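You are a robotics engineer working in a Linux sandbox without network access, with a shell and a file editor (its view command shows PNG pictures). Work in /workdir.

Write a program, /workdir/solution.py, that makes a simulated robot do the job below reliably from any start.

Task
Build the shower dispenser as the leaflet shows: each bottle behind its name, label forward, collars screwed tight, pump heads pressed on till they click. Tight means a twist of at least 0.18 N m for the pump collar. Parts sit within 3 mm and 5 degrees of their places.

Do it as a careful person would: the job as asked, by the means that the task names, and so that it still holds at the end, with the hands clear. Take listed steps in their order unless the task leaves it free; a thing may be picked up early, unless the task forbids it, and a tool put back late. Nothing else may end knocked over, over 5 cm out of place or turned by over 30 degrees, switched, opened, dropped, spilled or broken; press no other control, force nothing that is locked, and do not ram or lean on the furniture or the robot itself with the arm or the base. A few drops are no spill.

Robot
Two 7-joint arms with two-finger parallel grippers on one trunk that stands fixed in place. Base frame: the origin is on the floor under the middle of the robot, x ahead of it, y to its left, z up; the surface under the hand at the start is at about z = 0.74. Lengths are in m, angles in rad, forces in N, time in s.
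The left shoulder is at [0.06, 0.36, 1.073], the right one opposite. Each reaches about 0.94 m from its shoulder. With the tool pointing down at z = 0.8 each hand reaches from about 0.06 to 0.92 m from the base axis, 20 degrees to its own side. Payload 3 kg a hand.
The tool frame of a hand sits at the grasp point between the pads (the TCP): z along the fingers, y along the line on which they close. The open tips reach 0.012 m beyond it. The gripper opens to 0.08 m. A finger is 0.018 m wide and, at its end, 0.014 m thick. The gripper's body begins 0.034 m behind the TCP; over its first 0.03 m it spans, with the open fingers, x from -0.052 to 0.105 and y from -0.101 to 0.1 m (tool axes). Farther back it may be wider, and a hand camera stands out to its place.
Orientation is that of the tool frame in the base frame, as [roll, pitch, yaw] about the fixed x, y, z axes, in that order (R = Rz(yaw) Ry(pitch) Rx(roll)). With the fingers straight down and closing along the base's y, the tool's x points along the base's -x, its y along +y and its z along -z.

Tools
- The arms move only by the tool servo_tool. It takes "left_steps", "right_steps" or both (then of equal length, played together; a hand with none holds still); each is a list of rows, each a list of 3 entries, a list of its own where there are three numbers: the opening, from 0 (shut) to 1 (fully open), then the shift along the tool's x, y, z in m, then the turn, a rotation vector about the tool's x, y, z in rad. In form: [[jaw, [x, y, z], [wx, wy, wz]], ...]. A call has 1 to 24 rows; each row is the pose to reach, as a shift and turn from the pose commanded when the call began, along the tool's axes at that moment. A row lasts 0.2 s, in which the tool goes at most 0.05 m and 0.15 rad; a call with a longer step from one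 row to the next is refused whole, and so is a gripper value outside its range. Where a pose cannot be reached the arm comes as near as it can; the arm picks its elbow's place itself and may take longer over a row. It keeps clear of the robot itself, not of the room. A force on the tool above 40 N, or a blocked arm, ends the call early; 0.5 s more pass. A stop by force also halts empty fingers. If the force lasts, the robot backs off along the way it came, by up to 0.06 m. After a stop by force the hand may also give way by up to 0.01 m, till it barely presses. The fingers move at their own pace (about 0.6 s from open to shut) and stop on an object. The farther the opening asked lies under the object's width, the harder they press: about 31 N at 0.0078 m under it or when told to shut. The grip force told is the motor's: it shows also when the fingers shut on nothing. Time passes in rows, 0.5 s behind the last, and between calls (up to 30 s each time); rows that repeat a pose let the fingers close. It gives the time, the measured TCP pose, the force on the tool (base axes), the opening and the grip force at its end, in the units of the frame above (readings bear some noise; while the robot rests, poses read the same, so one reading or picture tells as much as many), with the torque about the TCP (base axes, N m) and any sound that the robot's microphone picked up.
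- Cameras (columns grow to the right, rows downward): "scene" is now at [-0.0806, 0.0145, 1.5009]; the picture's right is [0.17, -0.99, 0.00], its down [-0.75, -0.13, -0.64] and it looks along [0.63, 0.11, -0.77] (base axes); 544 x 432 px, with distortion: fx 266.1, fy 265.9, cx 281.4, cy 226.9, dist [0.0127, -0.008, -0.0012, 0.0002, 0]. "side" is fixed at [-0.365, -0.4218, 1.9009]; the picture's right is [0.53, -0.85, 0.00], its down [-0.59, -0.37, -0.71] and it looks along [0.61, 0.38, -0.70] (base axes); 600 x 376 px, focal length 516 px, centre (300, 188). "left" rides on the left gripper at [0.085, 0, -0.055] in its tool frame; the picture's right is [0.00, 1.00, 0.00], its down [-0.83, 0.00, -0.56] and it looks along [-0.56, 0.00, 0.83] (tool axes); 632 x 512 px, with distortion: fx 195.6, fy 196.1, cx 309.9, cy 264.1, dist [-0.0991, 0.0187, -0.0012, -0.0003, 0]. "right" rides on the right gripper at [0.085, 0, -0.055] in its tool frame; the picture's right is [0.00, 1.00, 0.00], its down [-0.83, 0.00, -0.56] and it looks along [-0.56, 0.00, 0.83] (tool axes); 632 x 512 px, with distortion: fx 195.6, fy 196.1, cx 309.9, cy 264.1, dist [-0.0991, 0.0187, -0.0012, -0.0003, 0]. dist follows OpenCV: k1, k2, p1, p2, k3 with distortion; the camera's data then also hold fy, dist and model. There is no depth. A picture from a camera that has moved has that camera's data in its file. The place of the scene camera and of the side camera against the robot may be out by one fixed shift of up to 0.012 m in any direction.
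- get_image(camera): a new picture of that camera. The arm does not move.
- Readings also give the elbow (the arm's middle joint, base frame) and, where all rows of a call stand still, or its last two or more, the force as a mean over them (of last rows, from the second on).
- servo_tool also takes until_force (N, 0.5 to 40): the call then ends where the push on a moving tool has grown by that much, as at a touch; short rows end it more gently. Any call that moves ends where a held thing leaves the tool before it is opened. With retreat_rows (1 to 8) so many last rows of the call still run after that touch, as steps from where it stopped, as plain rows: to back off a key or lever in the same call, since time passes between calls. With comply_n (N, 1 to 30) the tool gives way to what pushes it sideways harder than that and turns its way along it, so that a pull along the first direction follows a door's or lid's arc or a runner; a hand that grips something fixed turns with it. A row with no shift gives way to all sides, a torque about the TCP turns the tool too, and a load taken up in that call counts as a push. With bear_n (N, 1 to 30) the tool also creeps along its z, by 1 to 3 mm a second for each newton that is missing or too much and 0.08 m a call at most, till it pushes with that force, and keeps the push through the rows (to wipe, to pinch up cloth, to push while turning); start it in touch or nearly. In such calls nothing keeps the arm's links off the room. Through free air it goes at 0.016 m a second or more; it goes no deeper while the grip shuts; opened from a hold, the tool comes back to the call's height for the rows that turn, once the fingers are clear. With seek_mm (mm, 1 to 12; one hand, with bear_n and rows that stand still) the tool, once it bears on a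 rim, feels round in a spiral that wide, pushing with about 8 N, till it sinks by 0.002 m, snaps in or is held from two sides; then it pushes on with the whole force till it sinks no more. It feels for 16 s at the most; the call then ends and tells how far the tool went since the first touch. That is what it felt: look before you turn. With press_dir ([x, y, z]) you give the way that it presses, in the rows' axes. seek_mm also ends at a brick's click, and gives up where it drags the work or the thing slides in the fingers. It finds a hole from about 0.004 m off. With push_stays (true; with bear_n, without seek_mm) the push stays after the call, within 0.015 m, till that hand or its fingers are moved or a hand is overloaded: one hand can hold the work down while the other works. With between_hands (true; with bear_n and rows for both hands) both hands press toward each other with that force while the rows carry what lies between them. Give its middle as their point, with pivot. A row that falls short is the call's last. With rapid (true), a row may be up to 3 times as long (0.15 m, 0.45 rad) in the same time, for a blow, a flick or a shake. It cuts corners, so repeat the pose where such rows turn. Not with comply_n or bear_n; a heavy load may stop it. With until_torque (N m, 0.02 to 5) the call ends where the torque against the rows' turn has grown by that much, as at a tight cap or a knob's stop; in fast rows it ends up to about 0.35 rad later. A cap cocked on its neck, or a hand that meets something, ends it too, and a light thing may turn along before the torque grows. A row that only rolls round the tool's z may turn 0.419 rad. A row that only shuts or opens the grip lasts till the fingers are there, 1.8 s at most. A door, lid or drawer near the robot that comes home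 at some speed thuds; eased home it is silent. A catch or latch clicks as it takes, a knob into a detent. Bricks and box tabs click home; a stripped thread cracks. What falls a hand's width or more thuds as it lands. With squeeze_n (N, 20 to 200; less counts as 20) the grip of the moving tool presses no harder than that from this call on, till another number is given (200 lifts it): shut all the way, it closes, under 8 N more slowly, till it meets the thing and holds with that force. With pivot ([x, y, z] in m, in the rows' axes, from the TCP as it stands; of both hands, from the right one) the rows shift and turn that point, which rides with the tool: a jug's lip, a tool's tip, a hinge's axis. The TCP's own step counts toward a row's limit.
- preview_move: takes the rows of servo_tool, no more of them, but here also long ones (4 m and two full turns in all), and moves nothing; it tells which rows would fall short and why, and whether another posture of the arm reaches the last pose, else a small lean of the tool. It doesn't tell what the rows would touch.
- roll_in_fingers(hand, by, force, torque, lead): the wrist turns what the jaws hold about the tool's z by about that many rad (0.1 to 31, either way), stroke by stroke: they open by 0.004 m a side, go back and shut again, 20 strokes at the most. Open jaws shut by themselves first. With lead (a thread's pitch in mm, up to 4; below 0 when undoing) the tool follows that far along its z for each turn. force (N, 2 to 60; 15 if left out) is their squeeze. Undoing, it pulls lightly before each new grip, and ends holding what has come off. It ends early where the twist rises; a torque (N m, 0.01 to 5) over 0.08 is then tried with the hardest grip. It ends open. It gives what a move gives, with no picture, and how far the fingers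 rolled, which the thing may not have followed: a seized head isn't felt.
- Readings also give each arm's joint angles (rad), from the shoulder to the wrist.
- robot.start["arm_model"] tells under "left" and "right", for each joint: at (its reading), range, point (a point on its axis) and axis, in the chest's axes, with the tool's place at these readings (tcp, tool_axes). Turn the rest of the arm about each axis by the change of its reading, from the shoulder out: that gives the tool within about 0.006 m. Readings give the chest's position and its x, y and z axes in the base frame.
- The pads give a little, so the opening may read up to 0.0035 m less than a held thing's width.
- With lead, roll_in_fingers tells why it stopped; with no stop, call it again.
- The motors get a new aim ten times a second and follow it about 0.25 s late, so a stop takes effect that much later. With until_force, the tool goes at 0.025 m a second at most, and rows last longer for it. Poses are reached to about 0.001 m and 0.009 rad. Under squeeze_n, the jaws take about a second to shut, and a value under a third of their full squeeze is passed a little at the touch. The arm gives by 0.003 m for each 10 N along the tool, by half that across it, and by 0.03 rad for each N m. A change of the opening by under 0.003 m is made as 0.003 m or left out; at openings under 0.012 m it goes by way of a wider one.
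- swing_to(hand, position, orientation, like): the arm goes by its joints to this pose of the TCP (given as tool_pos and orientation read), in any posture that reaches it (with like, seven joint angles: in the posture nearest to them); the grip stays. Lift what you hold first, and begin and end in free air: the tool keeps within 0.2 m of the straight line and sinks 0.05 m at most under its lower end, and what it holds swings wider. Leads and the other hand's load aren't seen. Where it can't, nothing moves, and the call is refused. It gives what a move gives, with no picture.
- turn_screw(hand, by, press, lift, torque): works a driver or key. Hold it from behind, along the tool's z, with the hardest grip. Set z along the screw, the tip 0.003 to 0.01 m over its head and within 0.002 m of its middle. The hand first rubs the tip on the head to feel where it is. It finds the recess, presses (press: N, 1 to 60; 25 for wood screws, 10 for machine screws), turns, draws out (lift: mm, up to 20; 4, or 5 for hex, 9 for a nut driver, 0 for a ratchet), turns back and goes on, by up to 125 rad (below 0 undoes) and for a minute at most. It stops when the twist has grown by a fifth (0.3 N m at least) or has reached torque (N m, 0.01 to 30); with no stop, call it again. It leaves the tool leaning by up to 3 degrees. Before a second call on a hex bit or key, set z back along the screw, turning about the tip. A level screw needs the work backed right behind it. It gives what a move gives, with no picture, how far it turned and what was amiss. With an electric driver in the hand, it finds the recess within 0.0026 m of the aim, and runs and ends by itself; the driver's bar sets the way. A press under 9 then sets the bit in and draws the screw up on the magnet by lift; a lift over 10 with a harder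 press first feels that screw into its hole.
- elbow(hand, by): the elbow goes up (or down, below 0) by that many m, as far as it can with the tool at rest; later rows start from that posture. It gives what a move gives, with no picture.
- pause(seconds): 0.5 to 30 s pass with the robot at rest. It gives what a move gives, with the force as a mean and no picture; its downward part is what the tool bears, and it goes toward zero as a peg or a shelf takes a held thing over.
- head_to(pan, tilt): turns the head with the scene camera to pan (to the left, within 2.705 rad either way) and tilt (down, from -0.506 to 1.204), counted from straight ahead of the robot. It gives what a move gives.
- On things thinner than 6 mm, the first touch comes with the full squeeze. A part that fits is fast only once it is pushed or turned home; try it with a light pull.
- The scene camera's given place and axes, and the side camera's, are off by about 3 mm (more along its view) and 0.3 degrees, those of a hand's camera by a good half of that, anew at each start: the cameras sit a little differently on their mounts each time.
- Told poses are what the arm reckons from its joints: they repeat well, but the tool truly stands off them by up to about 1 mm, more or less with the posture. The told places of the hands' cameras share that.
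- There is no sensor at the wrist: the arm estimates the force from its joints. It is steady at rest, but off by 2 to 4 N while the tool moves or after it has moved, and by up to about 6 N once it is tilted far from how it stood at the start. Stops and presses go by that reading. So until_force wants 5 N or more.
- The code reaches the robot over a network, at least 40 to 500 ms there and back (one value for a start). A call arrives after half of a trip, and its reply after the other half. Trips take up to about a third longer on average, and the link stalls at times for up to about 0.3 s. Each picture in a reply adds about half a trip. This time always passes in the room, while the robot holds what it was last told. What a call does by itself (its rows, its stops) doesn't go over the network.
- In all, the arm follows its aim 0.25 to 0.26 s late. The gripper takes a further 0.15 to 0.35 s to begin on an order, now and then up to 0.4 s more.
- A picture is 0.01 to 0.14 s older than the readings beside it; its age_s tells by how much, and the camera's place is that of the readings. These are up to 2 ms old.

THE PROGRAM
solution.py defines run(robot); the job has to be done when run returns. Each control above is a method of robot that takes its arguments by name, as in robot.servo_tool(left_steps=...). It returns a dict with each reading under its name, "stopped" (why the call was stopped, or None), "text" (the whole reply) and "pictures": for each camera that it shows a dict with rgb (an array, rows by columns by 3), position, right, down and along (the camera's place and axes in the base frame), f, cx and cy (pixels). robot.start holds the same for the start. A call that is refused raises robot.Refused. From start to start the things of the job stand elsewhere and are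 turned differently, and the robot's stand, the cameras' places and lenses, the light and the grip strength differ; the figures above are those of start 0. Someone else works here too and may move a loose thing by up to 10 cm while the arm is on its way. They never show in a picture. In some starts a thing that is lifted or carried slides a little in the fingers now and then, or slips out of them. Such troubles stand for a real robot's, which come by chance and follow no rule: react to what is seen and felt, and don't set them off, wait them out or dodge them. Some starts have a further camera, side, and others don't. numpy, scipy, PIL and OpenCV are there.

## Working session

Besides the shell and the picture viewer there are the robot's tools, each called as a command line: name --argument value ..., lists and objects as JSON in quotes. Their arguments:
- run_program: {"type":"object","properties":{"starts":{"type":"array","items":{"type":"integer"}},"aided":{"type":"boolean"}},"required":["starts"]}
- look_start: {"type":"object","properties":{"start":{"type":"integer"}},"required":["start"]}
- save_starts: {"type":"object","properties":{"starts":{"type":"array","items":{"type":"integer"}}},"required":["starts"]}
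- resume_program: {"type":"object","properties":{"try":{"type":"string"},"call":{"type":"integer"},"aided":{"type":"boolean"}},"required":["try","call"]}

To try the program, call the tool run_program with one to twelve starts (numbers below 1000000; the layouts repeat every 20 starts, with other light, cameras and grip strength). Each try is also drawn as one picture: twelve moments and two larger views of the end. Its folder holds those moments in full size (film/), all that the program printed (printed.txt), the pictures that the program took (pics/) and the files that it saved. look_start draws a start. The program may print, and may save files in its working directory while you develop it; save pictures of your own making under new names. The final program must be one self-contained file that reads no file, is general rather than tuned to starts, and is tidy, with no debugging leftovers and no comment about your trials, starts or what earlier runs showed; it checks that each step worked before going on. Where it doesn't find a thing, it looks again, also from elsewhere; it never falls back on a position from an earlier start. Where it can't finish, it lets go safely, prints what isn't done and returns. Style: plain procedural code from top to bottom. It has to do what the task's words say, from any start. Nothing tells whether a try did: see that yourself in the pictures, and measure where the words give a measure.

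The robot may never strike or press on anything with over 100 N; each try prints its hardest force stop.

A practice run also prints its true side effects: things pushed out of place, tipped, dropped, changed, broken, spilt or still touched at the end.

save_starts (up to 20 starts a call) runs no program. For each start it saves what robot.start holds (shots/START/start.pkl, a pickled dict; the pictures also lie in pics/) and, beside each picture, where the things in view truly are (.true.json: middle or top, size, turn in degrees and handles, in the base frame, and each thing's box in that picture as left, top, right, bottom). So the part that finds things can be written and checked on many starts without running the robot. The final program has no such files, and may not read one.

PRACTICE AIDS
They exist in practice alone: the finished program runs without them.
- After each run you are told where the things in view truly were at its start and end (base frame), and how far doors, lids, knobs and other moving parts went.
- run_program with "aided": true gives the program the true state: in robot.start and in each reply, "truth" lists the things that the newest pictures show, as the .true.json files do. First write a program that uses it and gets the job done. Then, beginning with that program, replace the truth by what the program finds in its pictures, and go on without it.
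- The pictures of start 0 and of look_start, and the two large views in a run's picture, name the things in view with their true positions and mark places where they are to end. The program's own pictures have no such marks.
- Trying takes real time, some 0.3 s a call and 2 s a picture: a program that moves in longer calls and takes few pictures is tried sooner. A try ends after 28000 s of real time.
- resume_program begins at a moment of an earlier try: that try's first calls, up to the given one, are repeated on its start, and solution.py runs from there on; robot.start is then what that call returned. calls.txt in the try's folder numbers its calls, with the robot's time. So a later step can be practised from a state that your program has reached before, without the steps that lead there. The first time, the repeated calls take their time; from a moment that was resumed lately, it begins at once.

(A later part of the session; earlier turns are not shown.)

run_program --starts '[366,367,368,369,370,382,376,379]' --aided true

```text
start 366: the program ran to its end; ended at 1627 s after 834 calls; force stops 0; side effects: none; picture: runs/051_start366/film.png
truly, at the start (base frame, m): locking bar middle [0.47, 0.05, 0.764], turned -90.0 degrees; square shampoo bottle middle [0.57, 0.281, 0.81], turned 150.0 degrees; dispenser pump middle [0.67, -0.13, 0.808], turned -90.0 degrees; square conditioner bottle middle [0.67, 0.23, 0.81], turned -90.0 degrees; dispenser pump middle [0.67, -0.19, 0.808], turned -90.0 degrees; square shower gel bottle middle [0.675, 0.333, 0.81], turned 125.0 degrees; dispenser pump middle [0.67, -0.25, 0.808], turned -90.0 degrees; pump collar middle [0.58, -0.125, 0.759], turned -90.0 degrees; pump head middle [0.486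, -0.125, 0.761], turned -90.0 degrees; pump collar middle [0.58, -0.191, 0.759], turned -90.0 degrees; pump head middle [0.486, -0.191, 0.761], turned -90.0 degrees; pump collar middle [0.594, -0.259, 0.759], turned 91.0 degrees; pump head middle [0.479, -0.262, 0.761], turned -155.0 degrees; letter box door of flat 8 middle [0.442, -0.546, 1.007], turned to 0.0 degrees (shut 0.0, open 88.0); letter flap of flat 8 middle [0.442, -0.546, 1.04], turned to -0.0 degrees (shut 0.0, open 80.0); letter box lock of flat 7 middle [0.612, -0.56, 0.99], turned to 0.0 degrees (shut 0.0, open 90.0)
truly, at the end (base frame, m): locking bar middle [0.61, 0.05, 0.858], turned -90.0 degrees; square shampoo bottle middle [0.611, 0.119, 0.817], turned -90.0 degrees; dispenser pump middle [0.611, 0.118, 0.851], turned -92.0 degrees; square conditioner bottle middle [0.611, 0.05, 0.817], turned -90.0 degrees; dispenser pump middle [0.61, 0.05, 0.851], turned -90.0 degrees; square shower gel bottle middle [0.611, -0.019, 0.817], turned -90.0 degrees; dispenser pump middle [0.61, -0.019, 0.851], turned -94.0 degrees; pump collar middle [0.611, -0.019, 0.873], turned -86.0 degrees; pump head middle [0.601, 0.05, 0.904], turned -91.0 degrees; pump collar middle [0.611, 0.05, 0.873], turned -100.0 degrees; pump head middle [0.601, -0.019, 0.904], turned -88.0 degrees; pump collar middle [0.611, 0.119, 0.873], turned 84.0 degrees; pump head middle [0.602, 0.118, 0.904], turned -89.0 degrees; letter box door of flat 8 middle [0.442, -0.546, 1.007], turned to 0.0 degrees (shut 0.0, open 88.0); letter box door of flat 6 middle [0.442, -0.546, 1.132], turned to 0.0 degrees (shut 0.0, open 88.0); letter flap of flat 6 middle [0.442, -0.546, 1.165], turned to -0.0 degrees (shut 0.0, open 80.0)
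truly, parts that move: letter box door of flat 8 turns from 0 (shut) to 88 (open) degrees: 0 at the start, 0 to 0 on the way, 0 at the end; letter flap of flat 8 turns from 0 (shut) to 80 (open) degrees: -0 at the start, -0 to -0 on the way, -0 at the end; letter box lock of flat 7 turns from 0 (shut) to 90 (open) degrees: 0 at the start, 0 to 0 on the way, 0 at the end; letter box door of flat 5 turns from 0 (shut) to 88 (open) degrees: 0 at the start, 0 to 0 on the way, 0 at the end; letter box door of flat 6 turns from 0 (shut) to 88 (open) degrees: 0 at the start, 0 to 0 on the way, 0 at the end; letter box lock of flat 8 turns from 0 (shut) to 90 (open) degrees: 0 at the start, 0 to 0 on the way, 0 at the end; letter flap of flat 6 turns from 0 (shut) to 80 (open) degrees: -0 at the start, -0 to -0 on the way, -0 at the end

start 367: the program ran to its end; ended at 1486 s after 858 calls; force stops 0; side effects: none; picture: runs/051_start367/film.png
truly, at the start (base frame, m): locking bar middle [0.52, 0.0, 0.764], turned -90.0 degrees; square shampoo bottle middle [0.62, 0.25, 0.81], turned -90.0 degrees; dispenser pump middle [0.72, -0.18, 0.808], turned -90.0 degrees; square conditioner bottle middle [0.72, 0.18, 0.81], turned -90.0 degrees; dispenser pump middle [0.72, -0.24, 0.808], turned -90.0 degrees; square shower gel bottle middle [0.709, 0.275, 0.81], turned 42.0 degrees; dispenser pump middle [0.72, -0.3, 0.808], turned -90.0 degrees; pump collar middle [0.63, -0.175, 0.759], turned -90.0 degrees; pump head middle [0.536, -0.175, 0.761], turned -90.0 degrees; pump collar middle [0.63, -0.241, 0.759], turned -90.0 degrees; pump head middle [0.536, -0.241, 0.761], turned -90.0 degrees; pump collar middle [0.63, -0.307, 0.759], turned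 -90.0 degrees; pump head middle [0.537, -0.319, 0.761], turned 11.0 degrees; letter flap of flat 8 middle [0.492, -0.596, 1.04], turned to -0.0 degrees (shut 0.0, open 80.0); letter box door of flat 8 middle [0.492, -0.596, 1.007], turned to 0.0 degrees (shut 0.0, open 88.0); letter box door of flat 6 middle [0.492, -0.596, 1.132], turned to 0.0 degrees (shut 0.0, open 88.0)
truly, at the end (base frame, m): locking bar middle [0.66, 0.0, 0.858], turned -90.0 degrees; square shampoo bottle middle [0.661, 0.069, 0.817], turned -90.0 degrees; dispenser pump middle [0.66, -0.069, 0.851], turned -89.0 degrees; square conditioner bottle middle [0.661, 0.0, 0.817], turned -90.0 degrees; dispenser pump middle [0.66, 0.069, 0.851], turned -91.0 degrees; square shower gel bottle middle [0.661, -0.069, 0.817], turned -90.0 degrees; dispenser pump middle [0.661, 0.0, 0.851], turned -93.0 degrees; pump collar middle [0.661, -0.069, 0.873], turned -86.0 degrees; pump head middle [0.652, 0.0, 0.904], turned -90.0 degrees; pump collar middle [0.661, 0.0, 0.873], turned -71.0 degrees; pump head middle [0.652, -0.069, 0.904], turned -90.0 degrees; pump collar middle [0.661, 0.069, 0.873], turned -104.0 degrees; pump head middle [0.652, 0.069, 0.904], turned -90.0 degrees; letter flap of flat 8 middle [0.492, -0.596, 1.04], turned to -0.0 degrees (shut 0.0, open 80.0); letter box door of flat 8 middle [0.492, -0.596, 1.007], turned to 0.0 degrees (shut 0.0, open 88.0); letter box door of flat 6 middle [0.492, -0.596, 1.132], turned to 0.0 degrees (shut 0.0, open 88.0)
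truly, parts that move: letter flap of flat 8 turns from 0 (shut) to 80 (open) degrees: -0 at the start, -0 to -0 on the way, -0 at the end; letter box door of flat 8 turns from 0 (shut) to 88 (open) degrees: 0 at the start, 0 to 0 on the way, 0 at the end; letter box door of flat 6 turns from 0 (shut) to 88 (open) degrees: 0 at the start, 0 to 0 on the way, 0 at the end; letter box lock of flat 7 turns from 0 (shut) to 90 (open) degrees: 0 at the start, 0 to 0 on the way, 0 at the end; letter flap of flat 7 turns from 0 (shut) to 80 (open) degrees: -0 at the start, -0 to -0 on the way, -0 at the end; letter box door of flat 7 turns from 0 (shut) to 88 (open) degrees: 0 at the start, 0 to 0 on the way, 0 at the end

start 368: the program ran to its end; ended at 1660 s after 800 calls; force stops 0; side effects: none; picture: runs/051_start368/film.png
truly, at the start (base frame, m): locking bar middle [0.52, 0.0, 0.764], turned -90.0 degrees; square shampoo bottle middle [0.62, 0.25, 0.81], turned -90.0 degrees; dispenser pump middle [0.72, -0.18, 0.808], turned -90.0 degrees; square conditioner bottle middle [0.72, 0.18, 0.81], turned -90.0 degrees; dispenser pump middle [0.72, -0.24, 0.808], turned -90.0 degrees; square shower gel bottle middle [0.737, 0.309, 0.81], turned -176.0 degrees; dispenser pump middle [0.72, -0.3, 0.808], turned -90.0 degrees; pump collar middle [0.63, -0.175, 0.759], turned -90.0 degrees; pump head middle [0.554, -0.151, 0.761], turned 123.0 degrees; pump collar middle [0.63, -0.241, 0.759], turned -90.0 degrees; pump head middle [0.536, -0.241, 0.761], turned -90.0 degrees; pump collar middle [0.63, -0.307, 0.759], turned -90.0 degrees; pump head middle [0.536, -0.307, 0.761], turned -90.0 degrees; letter box lock of flat 7 middle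 [0.662, -0.61, 0.99], turned to 0.0 degrees (shut 0.0, open 90.0); letter flap of flat 8 middle [0.492, -0.596, 1.04], turned to -0.0 degrees (shut 0.0, open 80.0); letter box lock of flat 5 middle [0.662, -0.61, 1.115], turned to 0.0 degrees (shut 0.0, open 90.0)
truly, at the end (base frame, m): locking bar middle [0.661, 0.0, 0.858], turned -90.0 degrees; square shampoo bottle middle [0.66, 0.068, 0.817], turned -92.0 degrees; dispenser pump middle [0.661, -0.068, 0.851], turned -82.0 degrees; square conditioner bottle middle [0.66, 0.0, 0.817], turned -92.0 degrees; dispenser pump middle [0.66, 0.068, 0.851], turned -92.0 degrees; square shower gel bottle middle [0.66, -0.068, 0.817], turned -92.0 degrees; dispenser pump middle [0.66, 0.001, 0.851], turned -74.0 degrees; pump collar middle [0.66, -0.068, 0.873], turned -92.0 degrees; pump head middle [0.575, -0.175, 0.761], turned 168.0 degrees; pump collar middle [0.66, 0.0, 0.873], turned -96.0 degrees; pump head middle [0.583, -0.196, 0.761], turned 94.0 degrees; pump collar middle [0.66, 0.068, 0.873], turned -94.0 degrees; pump head middle [0.584, -0.171, 0.76], turned -171.0 degrees; letter flap of flat 8 middle [0.492, -0.596, 1.04], turned to -0.0 degrees (shut 0.0, open 80.0); letter box door of flat 8 middle [0.492, -0.596, 1.007], turned to 0.0 degrees (shut 0.0, open 88.0); letter box door of flat 6 middle [0.492, -0.596, 1.132], turned to 0.0 degrees (shut 0.0, open 88.0)
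truly, parts that move: letter box lock of flat 7 turns from 0 (shut) to 90 (open) degrees: 0 at the start, 0 to 0 on the way, 0 at the end; letter flap of flat 8 turns from 0 (shut) to 80 (open) degrees: -0 at the start, -0 to -0 on the way, -0 at the end; letter box lock of flat 5 turns from 0 (shut) to 90 (open) degrees: 0 at the start, 0 to 0 on the way, 0 at the end; letter box door of flat 8 turns from 0 (shut) to 88 (open) degrees: 0 at the start, 0 to 0 on the way, 0 at the end; letter box door of flat 6 turns from 0 (shut) to 88 (open) degrees: 0 at the start, 0 to 0 on the way, 0 at the end; letter box door of flat 7 turns from 0 (shut) to 88 (open) degrees: 0 at the start, 0 to 0 on the way, 0 at the end; letter flap of flat 7 turns from 0 (shut) to 80 (open) degrees: -0 at the start, -0 to -0 on the way, -0 at the end
Stopped: the head is not quite where it was. Not done: bottles, locking bar, pumps, collars, pump heads.

start 369: the program ran to its end; ended at 1656 s after 796 calls; force stops 1, the hardest at 43 N; side effects: none; picture: runs/051_start369/film.png
truly, at the start (base frame, m): locking bar middle [0.42, -0.05, 0.764], turned -90.0 degrees; square shampoo bottle middle [0.52, 0.2, 0.81], turned -90.0 degrees; dispenser pump middle [0.62, -0.23, 0.808], turned -90.0 degrees; square conditioner bottle middle [0.62, 0.13, 0.81], turned -90.0 degrees; dispenser pump middle [0.62, -0.29, 0.808], turned -90.0 degrees; square shower gel bottle middle [0.606, 0.257, 0.81], turned -123.0 degrees; dispenser pump middle [0.62, -0.35, 0.808], turned -90.0 degrees; pump collar middle [0.53, -0.225, 0.759], turned -90.0 degrees; pump head middle [0.462, -0.229, 0.761], turned 6.0 degrees; pump collar middle [0.521, -0.306, 0.759], turned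 14.0 degrees; pump head middle [0.461, -0.282, 0.761], turned 176.0 degrees; pump collar middle [0.53, -0.357, 0.759], turned -90.0 degrees; pump head middle [0.436, -0.357, 0.761], turned -90.0 degrees; letter flap of flat 8 middle [0.392, -0.646, 1.04], turned to -0.0 degrees (shut 0.0, open 80.0); letter box door of flat 8 middle [0.392, -0.646, 1.007], turned to 0.0 degrees (shut 0.0, open 88.0); letter box door of flat 6 middle [0.392, -0.646, 1.132], turned to 0.0 degrees (shut 0.0, open 88.0)
truly, at the end (base frame, m): locking bar middle [0.56, -0.05, 0.858], turned -90.0 degrees; square shampoo bottle middle [0.561, 0.019, 0.817], turned -90.0 degrees; dispenser pump middle [0.56, -0.118, 0.851], turned -82.0 degrees; square conditioner bottle middle [0.56, -0.05, 0.817], turned -92.0 degrees; dispenser pump middle [0.56, 0.018, 0.851], turned -88.0 degrees; square shower gel bottle middle [0.56, -0.118, 0.817], turned -92.0 degrees; dispenser pump middle [0.561, -0.05, 0.851], turned -92.0 degrees; pump collar middle [0.561, 0.019, 0.873], turned -87.0 degrees; pump head middle [0.413, -0.354, 0.76], turned 135.0 degrees; pump collar middle [0.56, -0.118, 0.873], turned 2.0 degrees; pump head middle [0.513, -0.088, 0.761], turned -145.0 degrees; pump collar middle [0.56, -0.05, 0.873], turned -103.0 degrees; pump head middle [0.551, 0.018, 0.904], turned -88.0 degrees; letter box door of flat 8 middle [0.392, -0.646, 1.007], turned to 0.0 degrees (shut 0.0, open 88.0); letter flap of flat 8 middle [0.392, -0.646, 1.04], turned to -0.0 degrees (shut 0.0, open 80.0); letter box lock of flat 8 middle [0.292, -0.66, 0.99], turned to 0.0 degrees (shut 0.0, open 90.0)
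truly, parts that move: letter flap of flat 8 turns from 0 (shut) to 80 (open) degrees: -0 at the start, -0 to -0 on the way, -0 at the end; letter box door of flat 8 turns from 0 (shut) to 88 (open) degrees: 0 at the start, 0 to 0 on the way, 0 at the end; letter box door of flat 6 turns from 0 (shut) to 88 (open) degrees: 0 at the start, 0 to 0 on the way, 0 at the end; letter box door of flat 7 turns from 0 (shut) to 88 (open) degrees: 0 at the start, 0 to 0 on the way, 0 at the end; letter box door of flat 5 turns from 0 (shut) to 88 (open) degrees: 0 at the start, 0 to 0 on the way, 0 at the end; letter box lock of flat 8 turns from 0 (shut) to 90 (open) degrees: 0 at the start, 0 to 0 on the way, 0 at the end
CRASH RuntimeError('too many')

start 370: the program ran to its end; ended at 1125 s after 584 calls; force stops 0; side effects: none; picture: runs/051_start370/film.png
truly, at the start (base frame, m): locking bar middle [0.52, 0.15, 0.764], turned -90.0 degrees; square shampoo bottle middle [0.62, 0.4, 0.81], turned -90.0 degrees; dispenser pump middle [0.72, -0.03, 0.808], turned -90.0 degrees; square conditioner bottle middle [0.731, 0.328, 0.81], turned 77.0 degrees; dispenser pump middle [0.72, -0.09, 0.808], turned -90.0 degrees; square shower gel bottle middle [0.72, 0.44, 0.81], turned -90.0 degrees; dispenser pump middle [0.72, -0.15, 0.808], turned -90.0 degrees; pump collar middle [0.63, -0.025, 0.759], turned -90.0 degrees; pump head middle [0.536, -0.025, 0.761], turned -90.0 degrees; pump collar middle [0.63, -0.091, 0.759], turned -90.0 degrees; pump head middle [0.565, -0.108, 0.761], turned 97.0 degrees; pump collar middle [0.641, -0.172, 0.759], turned -120.0 degrees; pump head middle [0.54, -0.167, 0.761], turned -94.0 degrees; letter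 box door of flat 6 middle [0.492, -0.446, 1.132], turned to 0.0 degrees (shut 0.0, open 88.0); letter flap of flat 8 middle [0.492, -0.446, 1.04], turned to -0.0 degrees (shut 0.0, open 80.0); letter flap of flat 6 middle [0.492, -0.446, 1.165], turned to -0.0 degrees (shut 0.0, open 80.0)
truly, at the end (base frame, m): locking bar middle [0.66, 0.149, 0.858], turned -90.0 degrees; square shampoo bottle middle [0.66, 0.218, 0.817], turned -92.0 degrees; dispenser pump middle [0.66, 0.218, 0.851], turned -40.0 degrees; square conditioner bottle middle [0.66, 0.15, 0.817], turned -92.0 degrees; dispenser pump middle [0.66, 0.15, 0.851], turned -27.0 degrees; square shower gel bottle middle [0.66, 0.082, 0.817], turned -92.0 degrees; dispenser pump middle [0.66, 0.082, 0.851], turned -28.0 degrees; pump collar middle [0.66, 0.218, 0.873], turned -62.0 degrees; pump head middle [0.612, 0.141, 0.76], turned 85.0 degrees; pump collar middle [0.66, 0.15, 0.873], turned -55.0 degrees; pump head middle [0.601, 0.02, 0.761], turned 154.0 degrees; pump collar middle [0.66, 0.082, 0.873], turned -95.0 degrees; pump head middle [0.602, 0.113, 0.762], turned 33.0 degrees; dispenser caddy middle [0.66, 0.15, 0.817], turned -90.0 degrees; grey work board middle [0.63, 0.15, 0.786], turned -90.0 degrees; shower dispenser leaflet middle [1.004, 0.072, 0.873], turned -71.0 degrees
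truly, parts that move: letter box door of flat 6 turns from 0 (shut) to 88 (open) degrees: 0 at the start, 0 to 0 on the way, 0 at the end; letter flap of flat 8 turns from 0 (shut) to 80 (open) degrees: -0 at the start, -0 to -0 on the way, -0 at the end; letter flap of flat 6 turns from 0 (shut) to 80 (open) degrees: -0 at the start, -0 to -0 on the way, -0 at the end; letter box door of flat 7 turns from 0 (shut) to 88 (open) degrees: 0 at the start, 0 to 0 on the way, 0 at the end; letter flap of flat 7 turns from 0 (shut) to 80 (open) degrees: -0 at the start, -0 to -0 on the way, -0 at the end; letter box door of flat 8 turns from 0 (shut) to 88 (open) degrees: 0 at the start, 0 to 0 on the way, 0 at the end; letter box door of flat 5 turns from 0 (shut) to 88 (open) degrees: 0 at the start, 0 to 0 on the way, 0 at the end; letter box lock of flat 8 turns from 0 (shut) to 90 (open) degrees: 0 at the start, 0 to 0 on the way, 0 at the end
CRASH RuntimeError('no way')

start 382: the program ran to its end; ended at 1466 s after 806 calls; force stops 0; side effects: none; picture: runs/051_start382/film.png
truly, at the start (base frame, m): locking bar middle [0.62, 0.05, 0.764], turned -90.0 degrees; square shampoo bottle middle [0.72, 0.3, 0.81], turned -90.0 degrees; dispenser pump middle [0.82, -0.13, 0.808], turned -90.0 degrees; square conditioner bottle middle [0.82, 0.23, 0.81], turned -90.0 degrees; dispenser pump middle [0.82, -0.19, 0.808], turned -90.0 degrees; square shower gel bottle middle [0.832, 0.355, 0.81], turned 2.0 degrees; dispenser pump middle [0.82, -0.25, 0.808], turned -90.0 degrees; pump collar middle [0.73, -0.125, 0.759], turned -90.0 degrees; pump head middle [0.636, -0.125, 0.761], turned -90.0 degrees; pump collar middle [0.739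, -0.184, 0.759], turned -84.0 degrees; pump head middle [0.636, -0.191, 0.761], turned -90.0 degrees; pump collar middle [0.739, -0.274, 0.759], turned -63.0 degrees; pump head middle [0.636, -0.257, 0.761], turned -90.0 degrees; letter flap of flat 8 middle [0.592, -0.546, 1.04], turned to -0.0 degrees (shut 0.0, open 80.0); letter box door of flat 6 middle [0.592, -0.546, 1.132], turned to 0.0 degrees (shut 0.0, open 88.0); letter box door of flat 8 middle [0.592, -0.546, 1.007], turned to 0.0 degrees (shut 0.0, open 88.0)
truly, at the end (base frame, m): locking bar middle [0.76, 0.049, 0.858], turned -90.0 degrees; square shampoo bottle middle [0.761, 0.118, 0.817], turned -90.0 degrees; dispenser pump middle [0.761, -0.018, 0.851], turned -95.0 degrees; square conditioner bottle middle [0.76, 0.05, 0.817], turned -89.0 degrees; dispenser pump middle [0.761, 0.118, 0.851], turned -86.0 degrees; square shower gel bottle middle [0.761, -0.018, 0.817], turned -90.0 degrees; dispenser pump middle [0.76, 0.05, 0.851], turned -90.0 degrees; pump collar middle [0.761, -0.018, 0.873], turned -89.0 degrees; pump head middle [0.752, 0.118, 0.904], turned -88.0 degrees; pump collar middle [0.76, 0.05, 0.873], turned -41.0 degrees; pump head middle [0.751, 0.05, 0.904], turned -91.0 degrees; pump collar middle [0.761, 0.118, 0.873], turned -47.0 degrees; pump head middle [0.752, -0.018, 0.904], turned -89.0 degrees; letter flap of flat 8 middle [0.592, -0.546, 1.04], turned to -0.0 degrees (shut 0.0, open 80.0); letter box door of flat 8 middle [0.592, -0.546, 1.007], turned to 0.0 degrees (shut 0.0, open 88.0); letter box lock of flat 7 middle [0.762, -0.56, 0.99], turned to 0.0 degrees (shut 0.0, open 90.0)
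truly, parts that move: letter flap of flat 8 turns from 0 (shut) to 80 (open) degrees: -0 at the start, -0 to -0 on the way, -0 at the end; letter box door of flat 6 turns from 0 (shut) to 88 (open) degrees: 0 at the start, 0 to 0 on the way, 0 at the end; letter box door of flat 8 turns from 0 (shut) to 88 (open) degrees: 0 at the start, 0 to 0 on the way, 0 at the end; letter box lock of flat 7 turns from 0 (shut) to 90 (open) degrees: 0 at the start, 0 to 0 on the way, 0 at the end

start 376: the program ran to its end; ended at 1568 s after 787 calls; force stops 0; side effects: none; picture: runs/051_start376/film.png
truly, at the start (base frame, m): locking bar middle [0.57, 0.1, 0.764], turned -90.0 degrees; square shampoo bottle middle [0.67, 0.35, 0.81], turned -90.0 degrees; dispenser pump middle [0.77, -0.08, 0.808], turned -90.0 degrees; square conditioner bottle middle [0.77, 0.28, 0.81], turned -90.0 degrees; dispenser pump middle [0.77, -0.14, 0.808], turned -90.0 degrees; square shower gel bottle middle [0.771, 0.375, 0.81], turned -144.0 degrees; dispenser pump middle [0.77, -0.2, 0.808], turned -90.0 degrees; pump collar middle [0.688, -0.057, 0.759], turned 66.0 degrees; pump head middle [0.592, -0.066, 0.761], turned 2.0 degrees; pump collar middle [0.68, -0.141, 0.759], turned -90.0 degrees; pump head middle [0.586, -0.141, 0.761], turned -90.0 degrees; pump collar middle [0.68, -0.207, 0.759], turned -90.0 degrees; pump head middle [0.586, -0.207, 0.761], turned -90.0 degrees; letter box door of flat 6 middle [0.542, -0.496, 1.132], turned to 0.0 degrees (shut 0.0, open 88.0); letter flap of flat 8 middle [0.542, -0.496, 1.04], turned to -0.0 degrees (shut 0.0, open 80.0); letter flap of flat 6 middle [0.542, -0.496, 1.165], turned to -0.0 degrees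 (shut 0.0, open 80.0)
truly, at the end (base frame, m): locking bar middle [0.71, 0.1, 0.858], turned -90.0 degrees; square shampoo bottle middle [0.71, 0.168, 0.817], turned -90.0 degrees; dispenser pump middle [0.71, 0.168, 0.851], turned -78.0 degrees; square conditioner bottle middle [0.711, 0.1, 0.817], turned -90.0 degrees; dispenser pump middle [0.71, 0.101, 0.851], turned -83.0 degrees; square shower gel bottle middle [0.71, 0.031, 0.817], turned -90.0 degrees; dispenser pump middle [0.71, 0.031, 0.851], turned -40.0 degrees; pump collar middle [0.71, 0.031, 0.873], turned 66.0 degrees; pump head middle [0.702, 0.101, 0.904], turned -90.0 degrees; pump collar middle [0.71, 0.168, 0.873], turned -41.0 degrees; pump head middle [0.702, 0.169, 0.904], turned -91.0 degrees; pump collar middle [0.711, 0.1, 0.873], turned -55.0 degrees; pump head middle [0.702, 0.031, 0.904], turned -88.0 degrees; letter flap of flat 8 middle [0.542, -0.496, 1.04], turned to -0.0 degrees (shut 0.0, open 80.0); letter box door of flat 8 middle [0.542, -0.496, 1.007], turned to 0.0 degrees (shut 0.0, open 88.0); letter box door of flat 6 middle [0.542, -0.496, 1.132], turned to 0.0 degrees (shut 0.0, open 88.0)
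truly, parts that move: letter box door of flat 6 turns from 0 (shut) to 88 (open) degrees: 0 at the start, 0 to 0 on the way, 0 at the end; letter flap of flat 8 turns from 0 (shut) to 80 (open) degrees: -0 at the start, -0 to -0 on the way, -0 at the end; letter flap of flat 6 turns from 0 (shut) to 80 (open) degrees: -0 at the start, -0 to -0 on the way, -0 at the end; letter flap of flat 7 turns from 0 (shut) to 80 (open) degrees: -0 at the start, -0 to -0 on the way, -0 at the end; letter box door of flat 8 turns from 0 (shut) to 88 (open) degrees: 0 at the start, 0 to 0 on the way, 0 at the end; letter box door of flat 7 turns from 0 (shut) to 88 (open) degrees: 0 at the start, 0 to 0 on the way, 0 at the end; letter box door of flat 5 turns from 0 (shut) to 88 (open) degrees: 0 at the start, 0 to 0 on the way, 0 at the end; letter box lock of flat 8 turns from 0 (shut) to 90 (open) degrees: 0 at the start, 0 to 0 on the way, 0 at the end

start 379: the program ran to its end; ended at 1242 s after 657 calls; force stops 0; side effects: none; picture: runs/051_start379/film.png
truly, at the start (base frame, m): locking bar middle [0.47, 0.15, 0.764], turned -90.0 degrees; square shampoo bottle middle [0.57, 0.4, 0.81], turned -90.0 degrees; dispenser pump middle [0.67, -0.03, 0.808], turned -90.0 degrees; square conditioner bottle middle [0.67, 0.33, 0.81], turned -90.0 degrees; dispenser pump middle [0.67, -0.09, 0.808], turned -90.0 degrees; square shower gel bottle middle [0.657, 0.42, 0.81], turned 39.0 degrees; dispenser pump middle [0.67, -0.15, 0.808], turned -90.0 degrees; pump collar middle [0.586, -0.043, 0.759], turned -94.0 degrees; pump head middle [0.486, -0.025, 0.761], turned -90.0 degrees; pump collar middle [0.58, -0.091, 0.759], turned -90.0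 degrees; pump head middle [0.486, -0.091, 0.761], turned -90.0 degrees; pump collar middle [0.58, -0.157, 0.759], turned -90.0 degrees; pump head middle [0.486, -0.157, 0.761], turned -90.0 degrees; letter box lock of flat 5 middle [0.612, -0.46, 1.115], turned to 0.0 degrees (shut 0.0, open 90.0); letter box door of flat 5 middle [0.712, -0.446, 1.132], turned to 0.0 degrees (shut 0.0, open 88.0); letter flap of flat 7 middle [0.712, -0.446, 1.04], turned to -0.0 degrees (shut 0.0, open 80.0)
truly, at the end (base frame, m): locking bar middle [0.611, 0.15, 0.858], turned -90.0 degrees; square shampoo bottle middle [0.611, 0.218, 0.817], turned -90.0 degrees; dispenser pump middle [0.611, 0.218, 0.851], turned -74.0 degrees; square conditioner bottle middle [0.611, 0.151, 0.817], turned -90.0 degrees; dispenser pump middle [0.611, 0.151, 0.851], turned -90.0 degrees; square shower gel bottle middle [0.61, 0.082, 0.817], turned -92.0 degrees; dispenser pump middle [0.61, 0.082, 0.851], turned -37.0 degrees; pump collar middle [0.61, 0.082, 0.873], turned -93.0 degrees; pump head middle [0.51, 0.309, 0.761], turned -22.0 degrees; pump collar middle [0.611, 0.151, 0.873], turned -99.0 degrees; pump head middle [0.602, 0.218, 0.904], turned -89.0 degrees; pump collar middle [0.611, 0.218, 0.873], turned -85.0 degrees; pump head middle [0.602, 0.151, 0.904], turned -88.0 degrees; dispenser caddy middle [0.61, 0.15, 0.817], turned -90.0 degrees; grey work board middle [0.58, 0.15, 0.786], turned -90.0 degrees
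truly, parts that move: letter box lock of flat 5 turns from 0 (shut) to 90 (open) degrees: 0 at the start, 0 to 0 on the way, 0 at the end; letter box door of flat 5 turns from 0 (shut) to 88 (open) degrees: 0 at the start, 0 to 0 on the way, 0 at the end; letter flap of flat 7 turns from 0 (shut) to 80 (open) degrees: -0 at the start, -0 to -0 on the way, -0 at the end; letter box door of flat 7 turns from 0 (shut) to 88 (open) degrees: 0 at the start, 0 to 0 on the way, 0 at the end; letter box door of flat 8 turns from 0 (shut) to 88 (open) degrees: 0 at the start, 0 to 0 on the way, 0 at the end; letter box door of flat 6 turns from 0 (shut) to 88 (open) degrees: 0 at the start, 0 to 0 on the way, 0 at the end; letter flap of flat 6 turns from 0 (shut) to 80 (open) degrees: -0 at the start, -0 to -0 on the way, -0 at the end
Stopped: stopped in row 2 (right hand): the arm was blocked; the commanded pose is now the measured one. Not done: bottles, locking bar, pumps, collars, pump heads.
The hand is not clear of the work: stopped in row 2 (right hand): the arm was blocked; the commanded pose is now the measured one.
```

```bash
cd /workdir && ls && wc -l src/*.py && ls runs 2>/dev/null | tail -20; ls -d 05* 2>/dev/null | head
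```

```text
build.sh
pics
runs
shots
solution.py
src
start0
tmp
   150 src/a_base.py
   265 src/aided1.py
   146 src/b_shapes.py
   268 src/c_vision.py
   252 src/d_parts.py
   137 src/dev.py
   386 src/e_plan.py
   140 src/f_move.py
   521 src/g_steps.py
   127 src/v0.py
  2392 total
049_start1036
049_start1037
049_start1038
049_start1039
049_start1042
049_start1044
050_start360
050_start361
050_start362
050_start363
050_start364
050_start365
051_start366
051_start367
051_start368
051_start369
051_start370
051_start376
051_start379
051_start382
```

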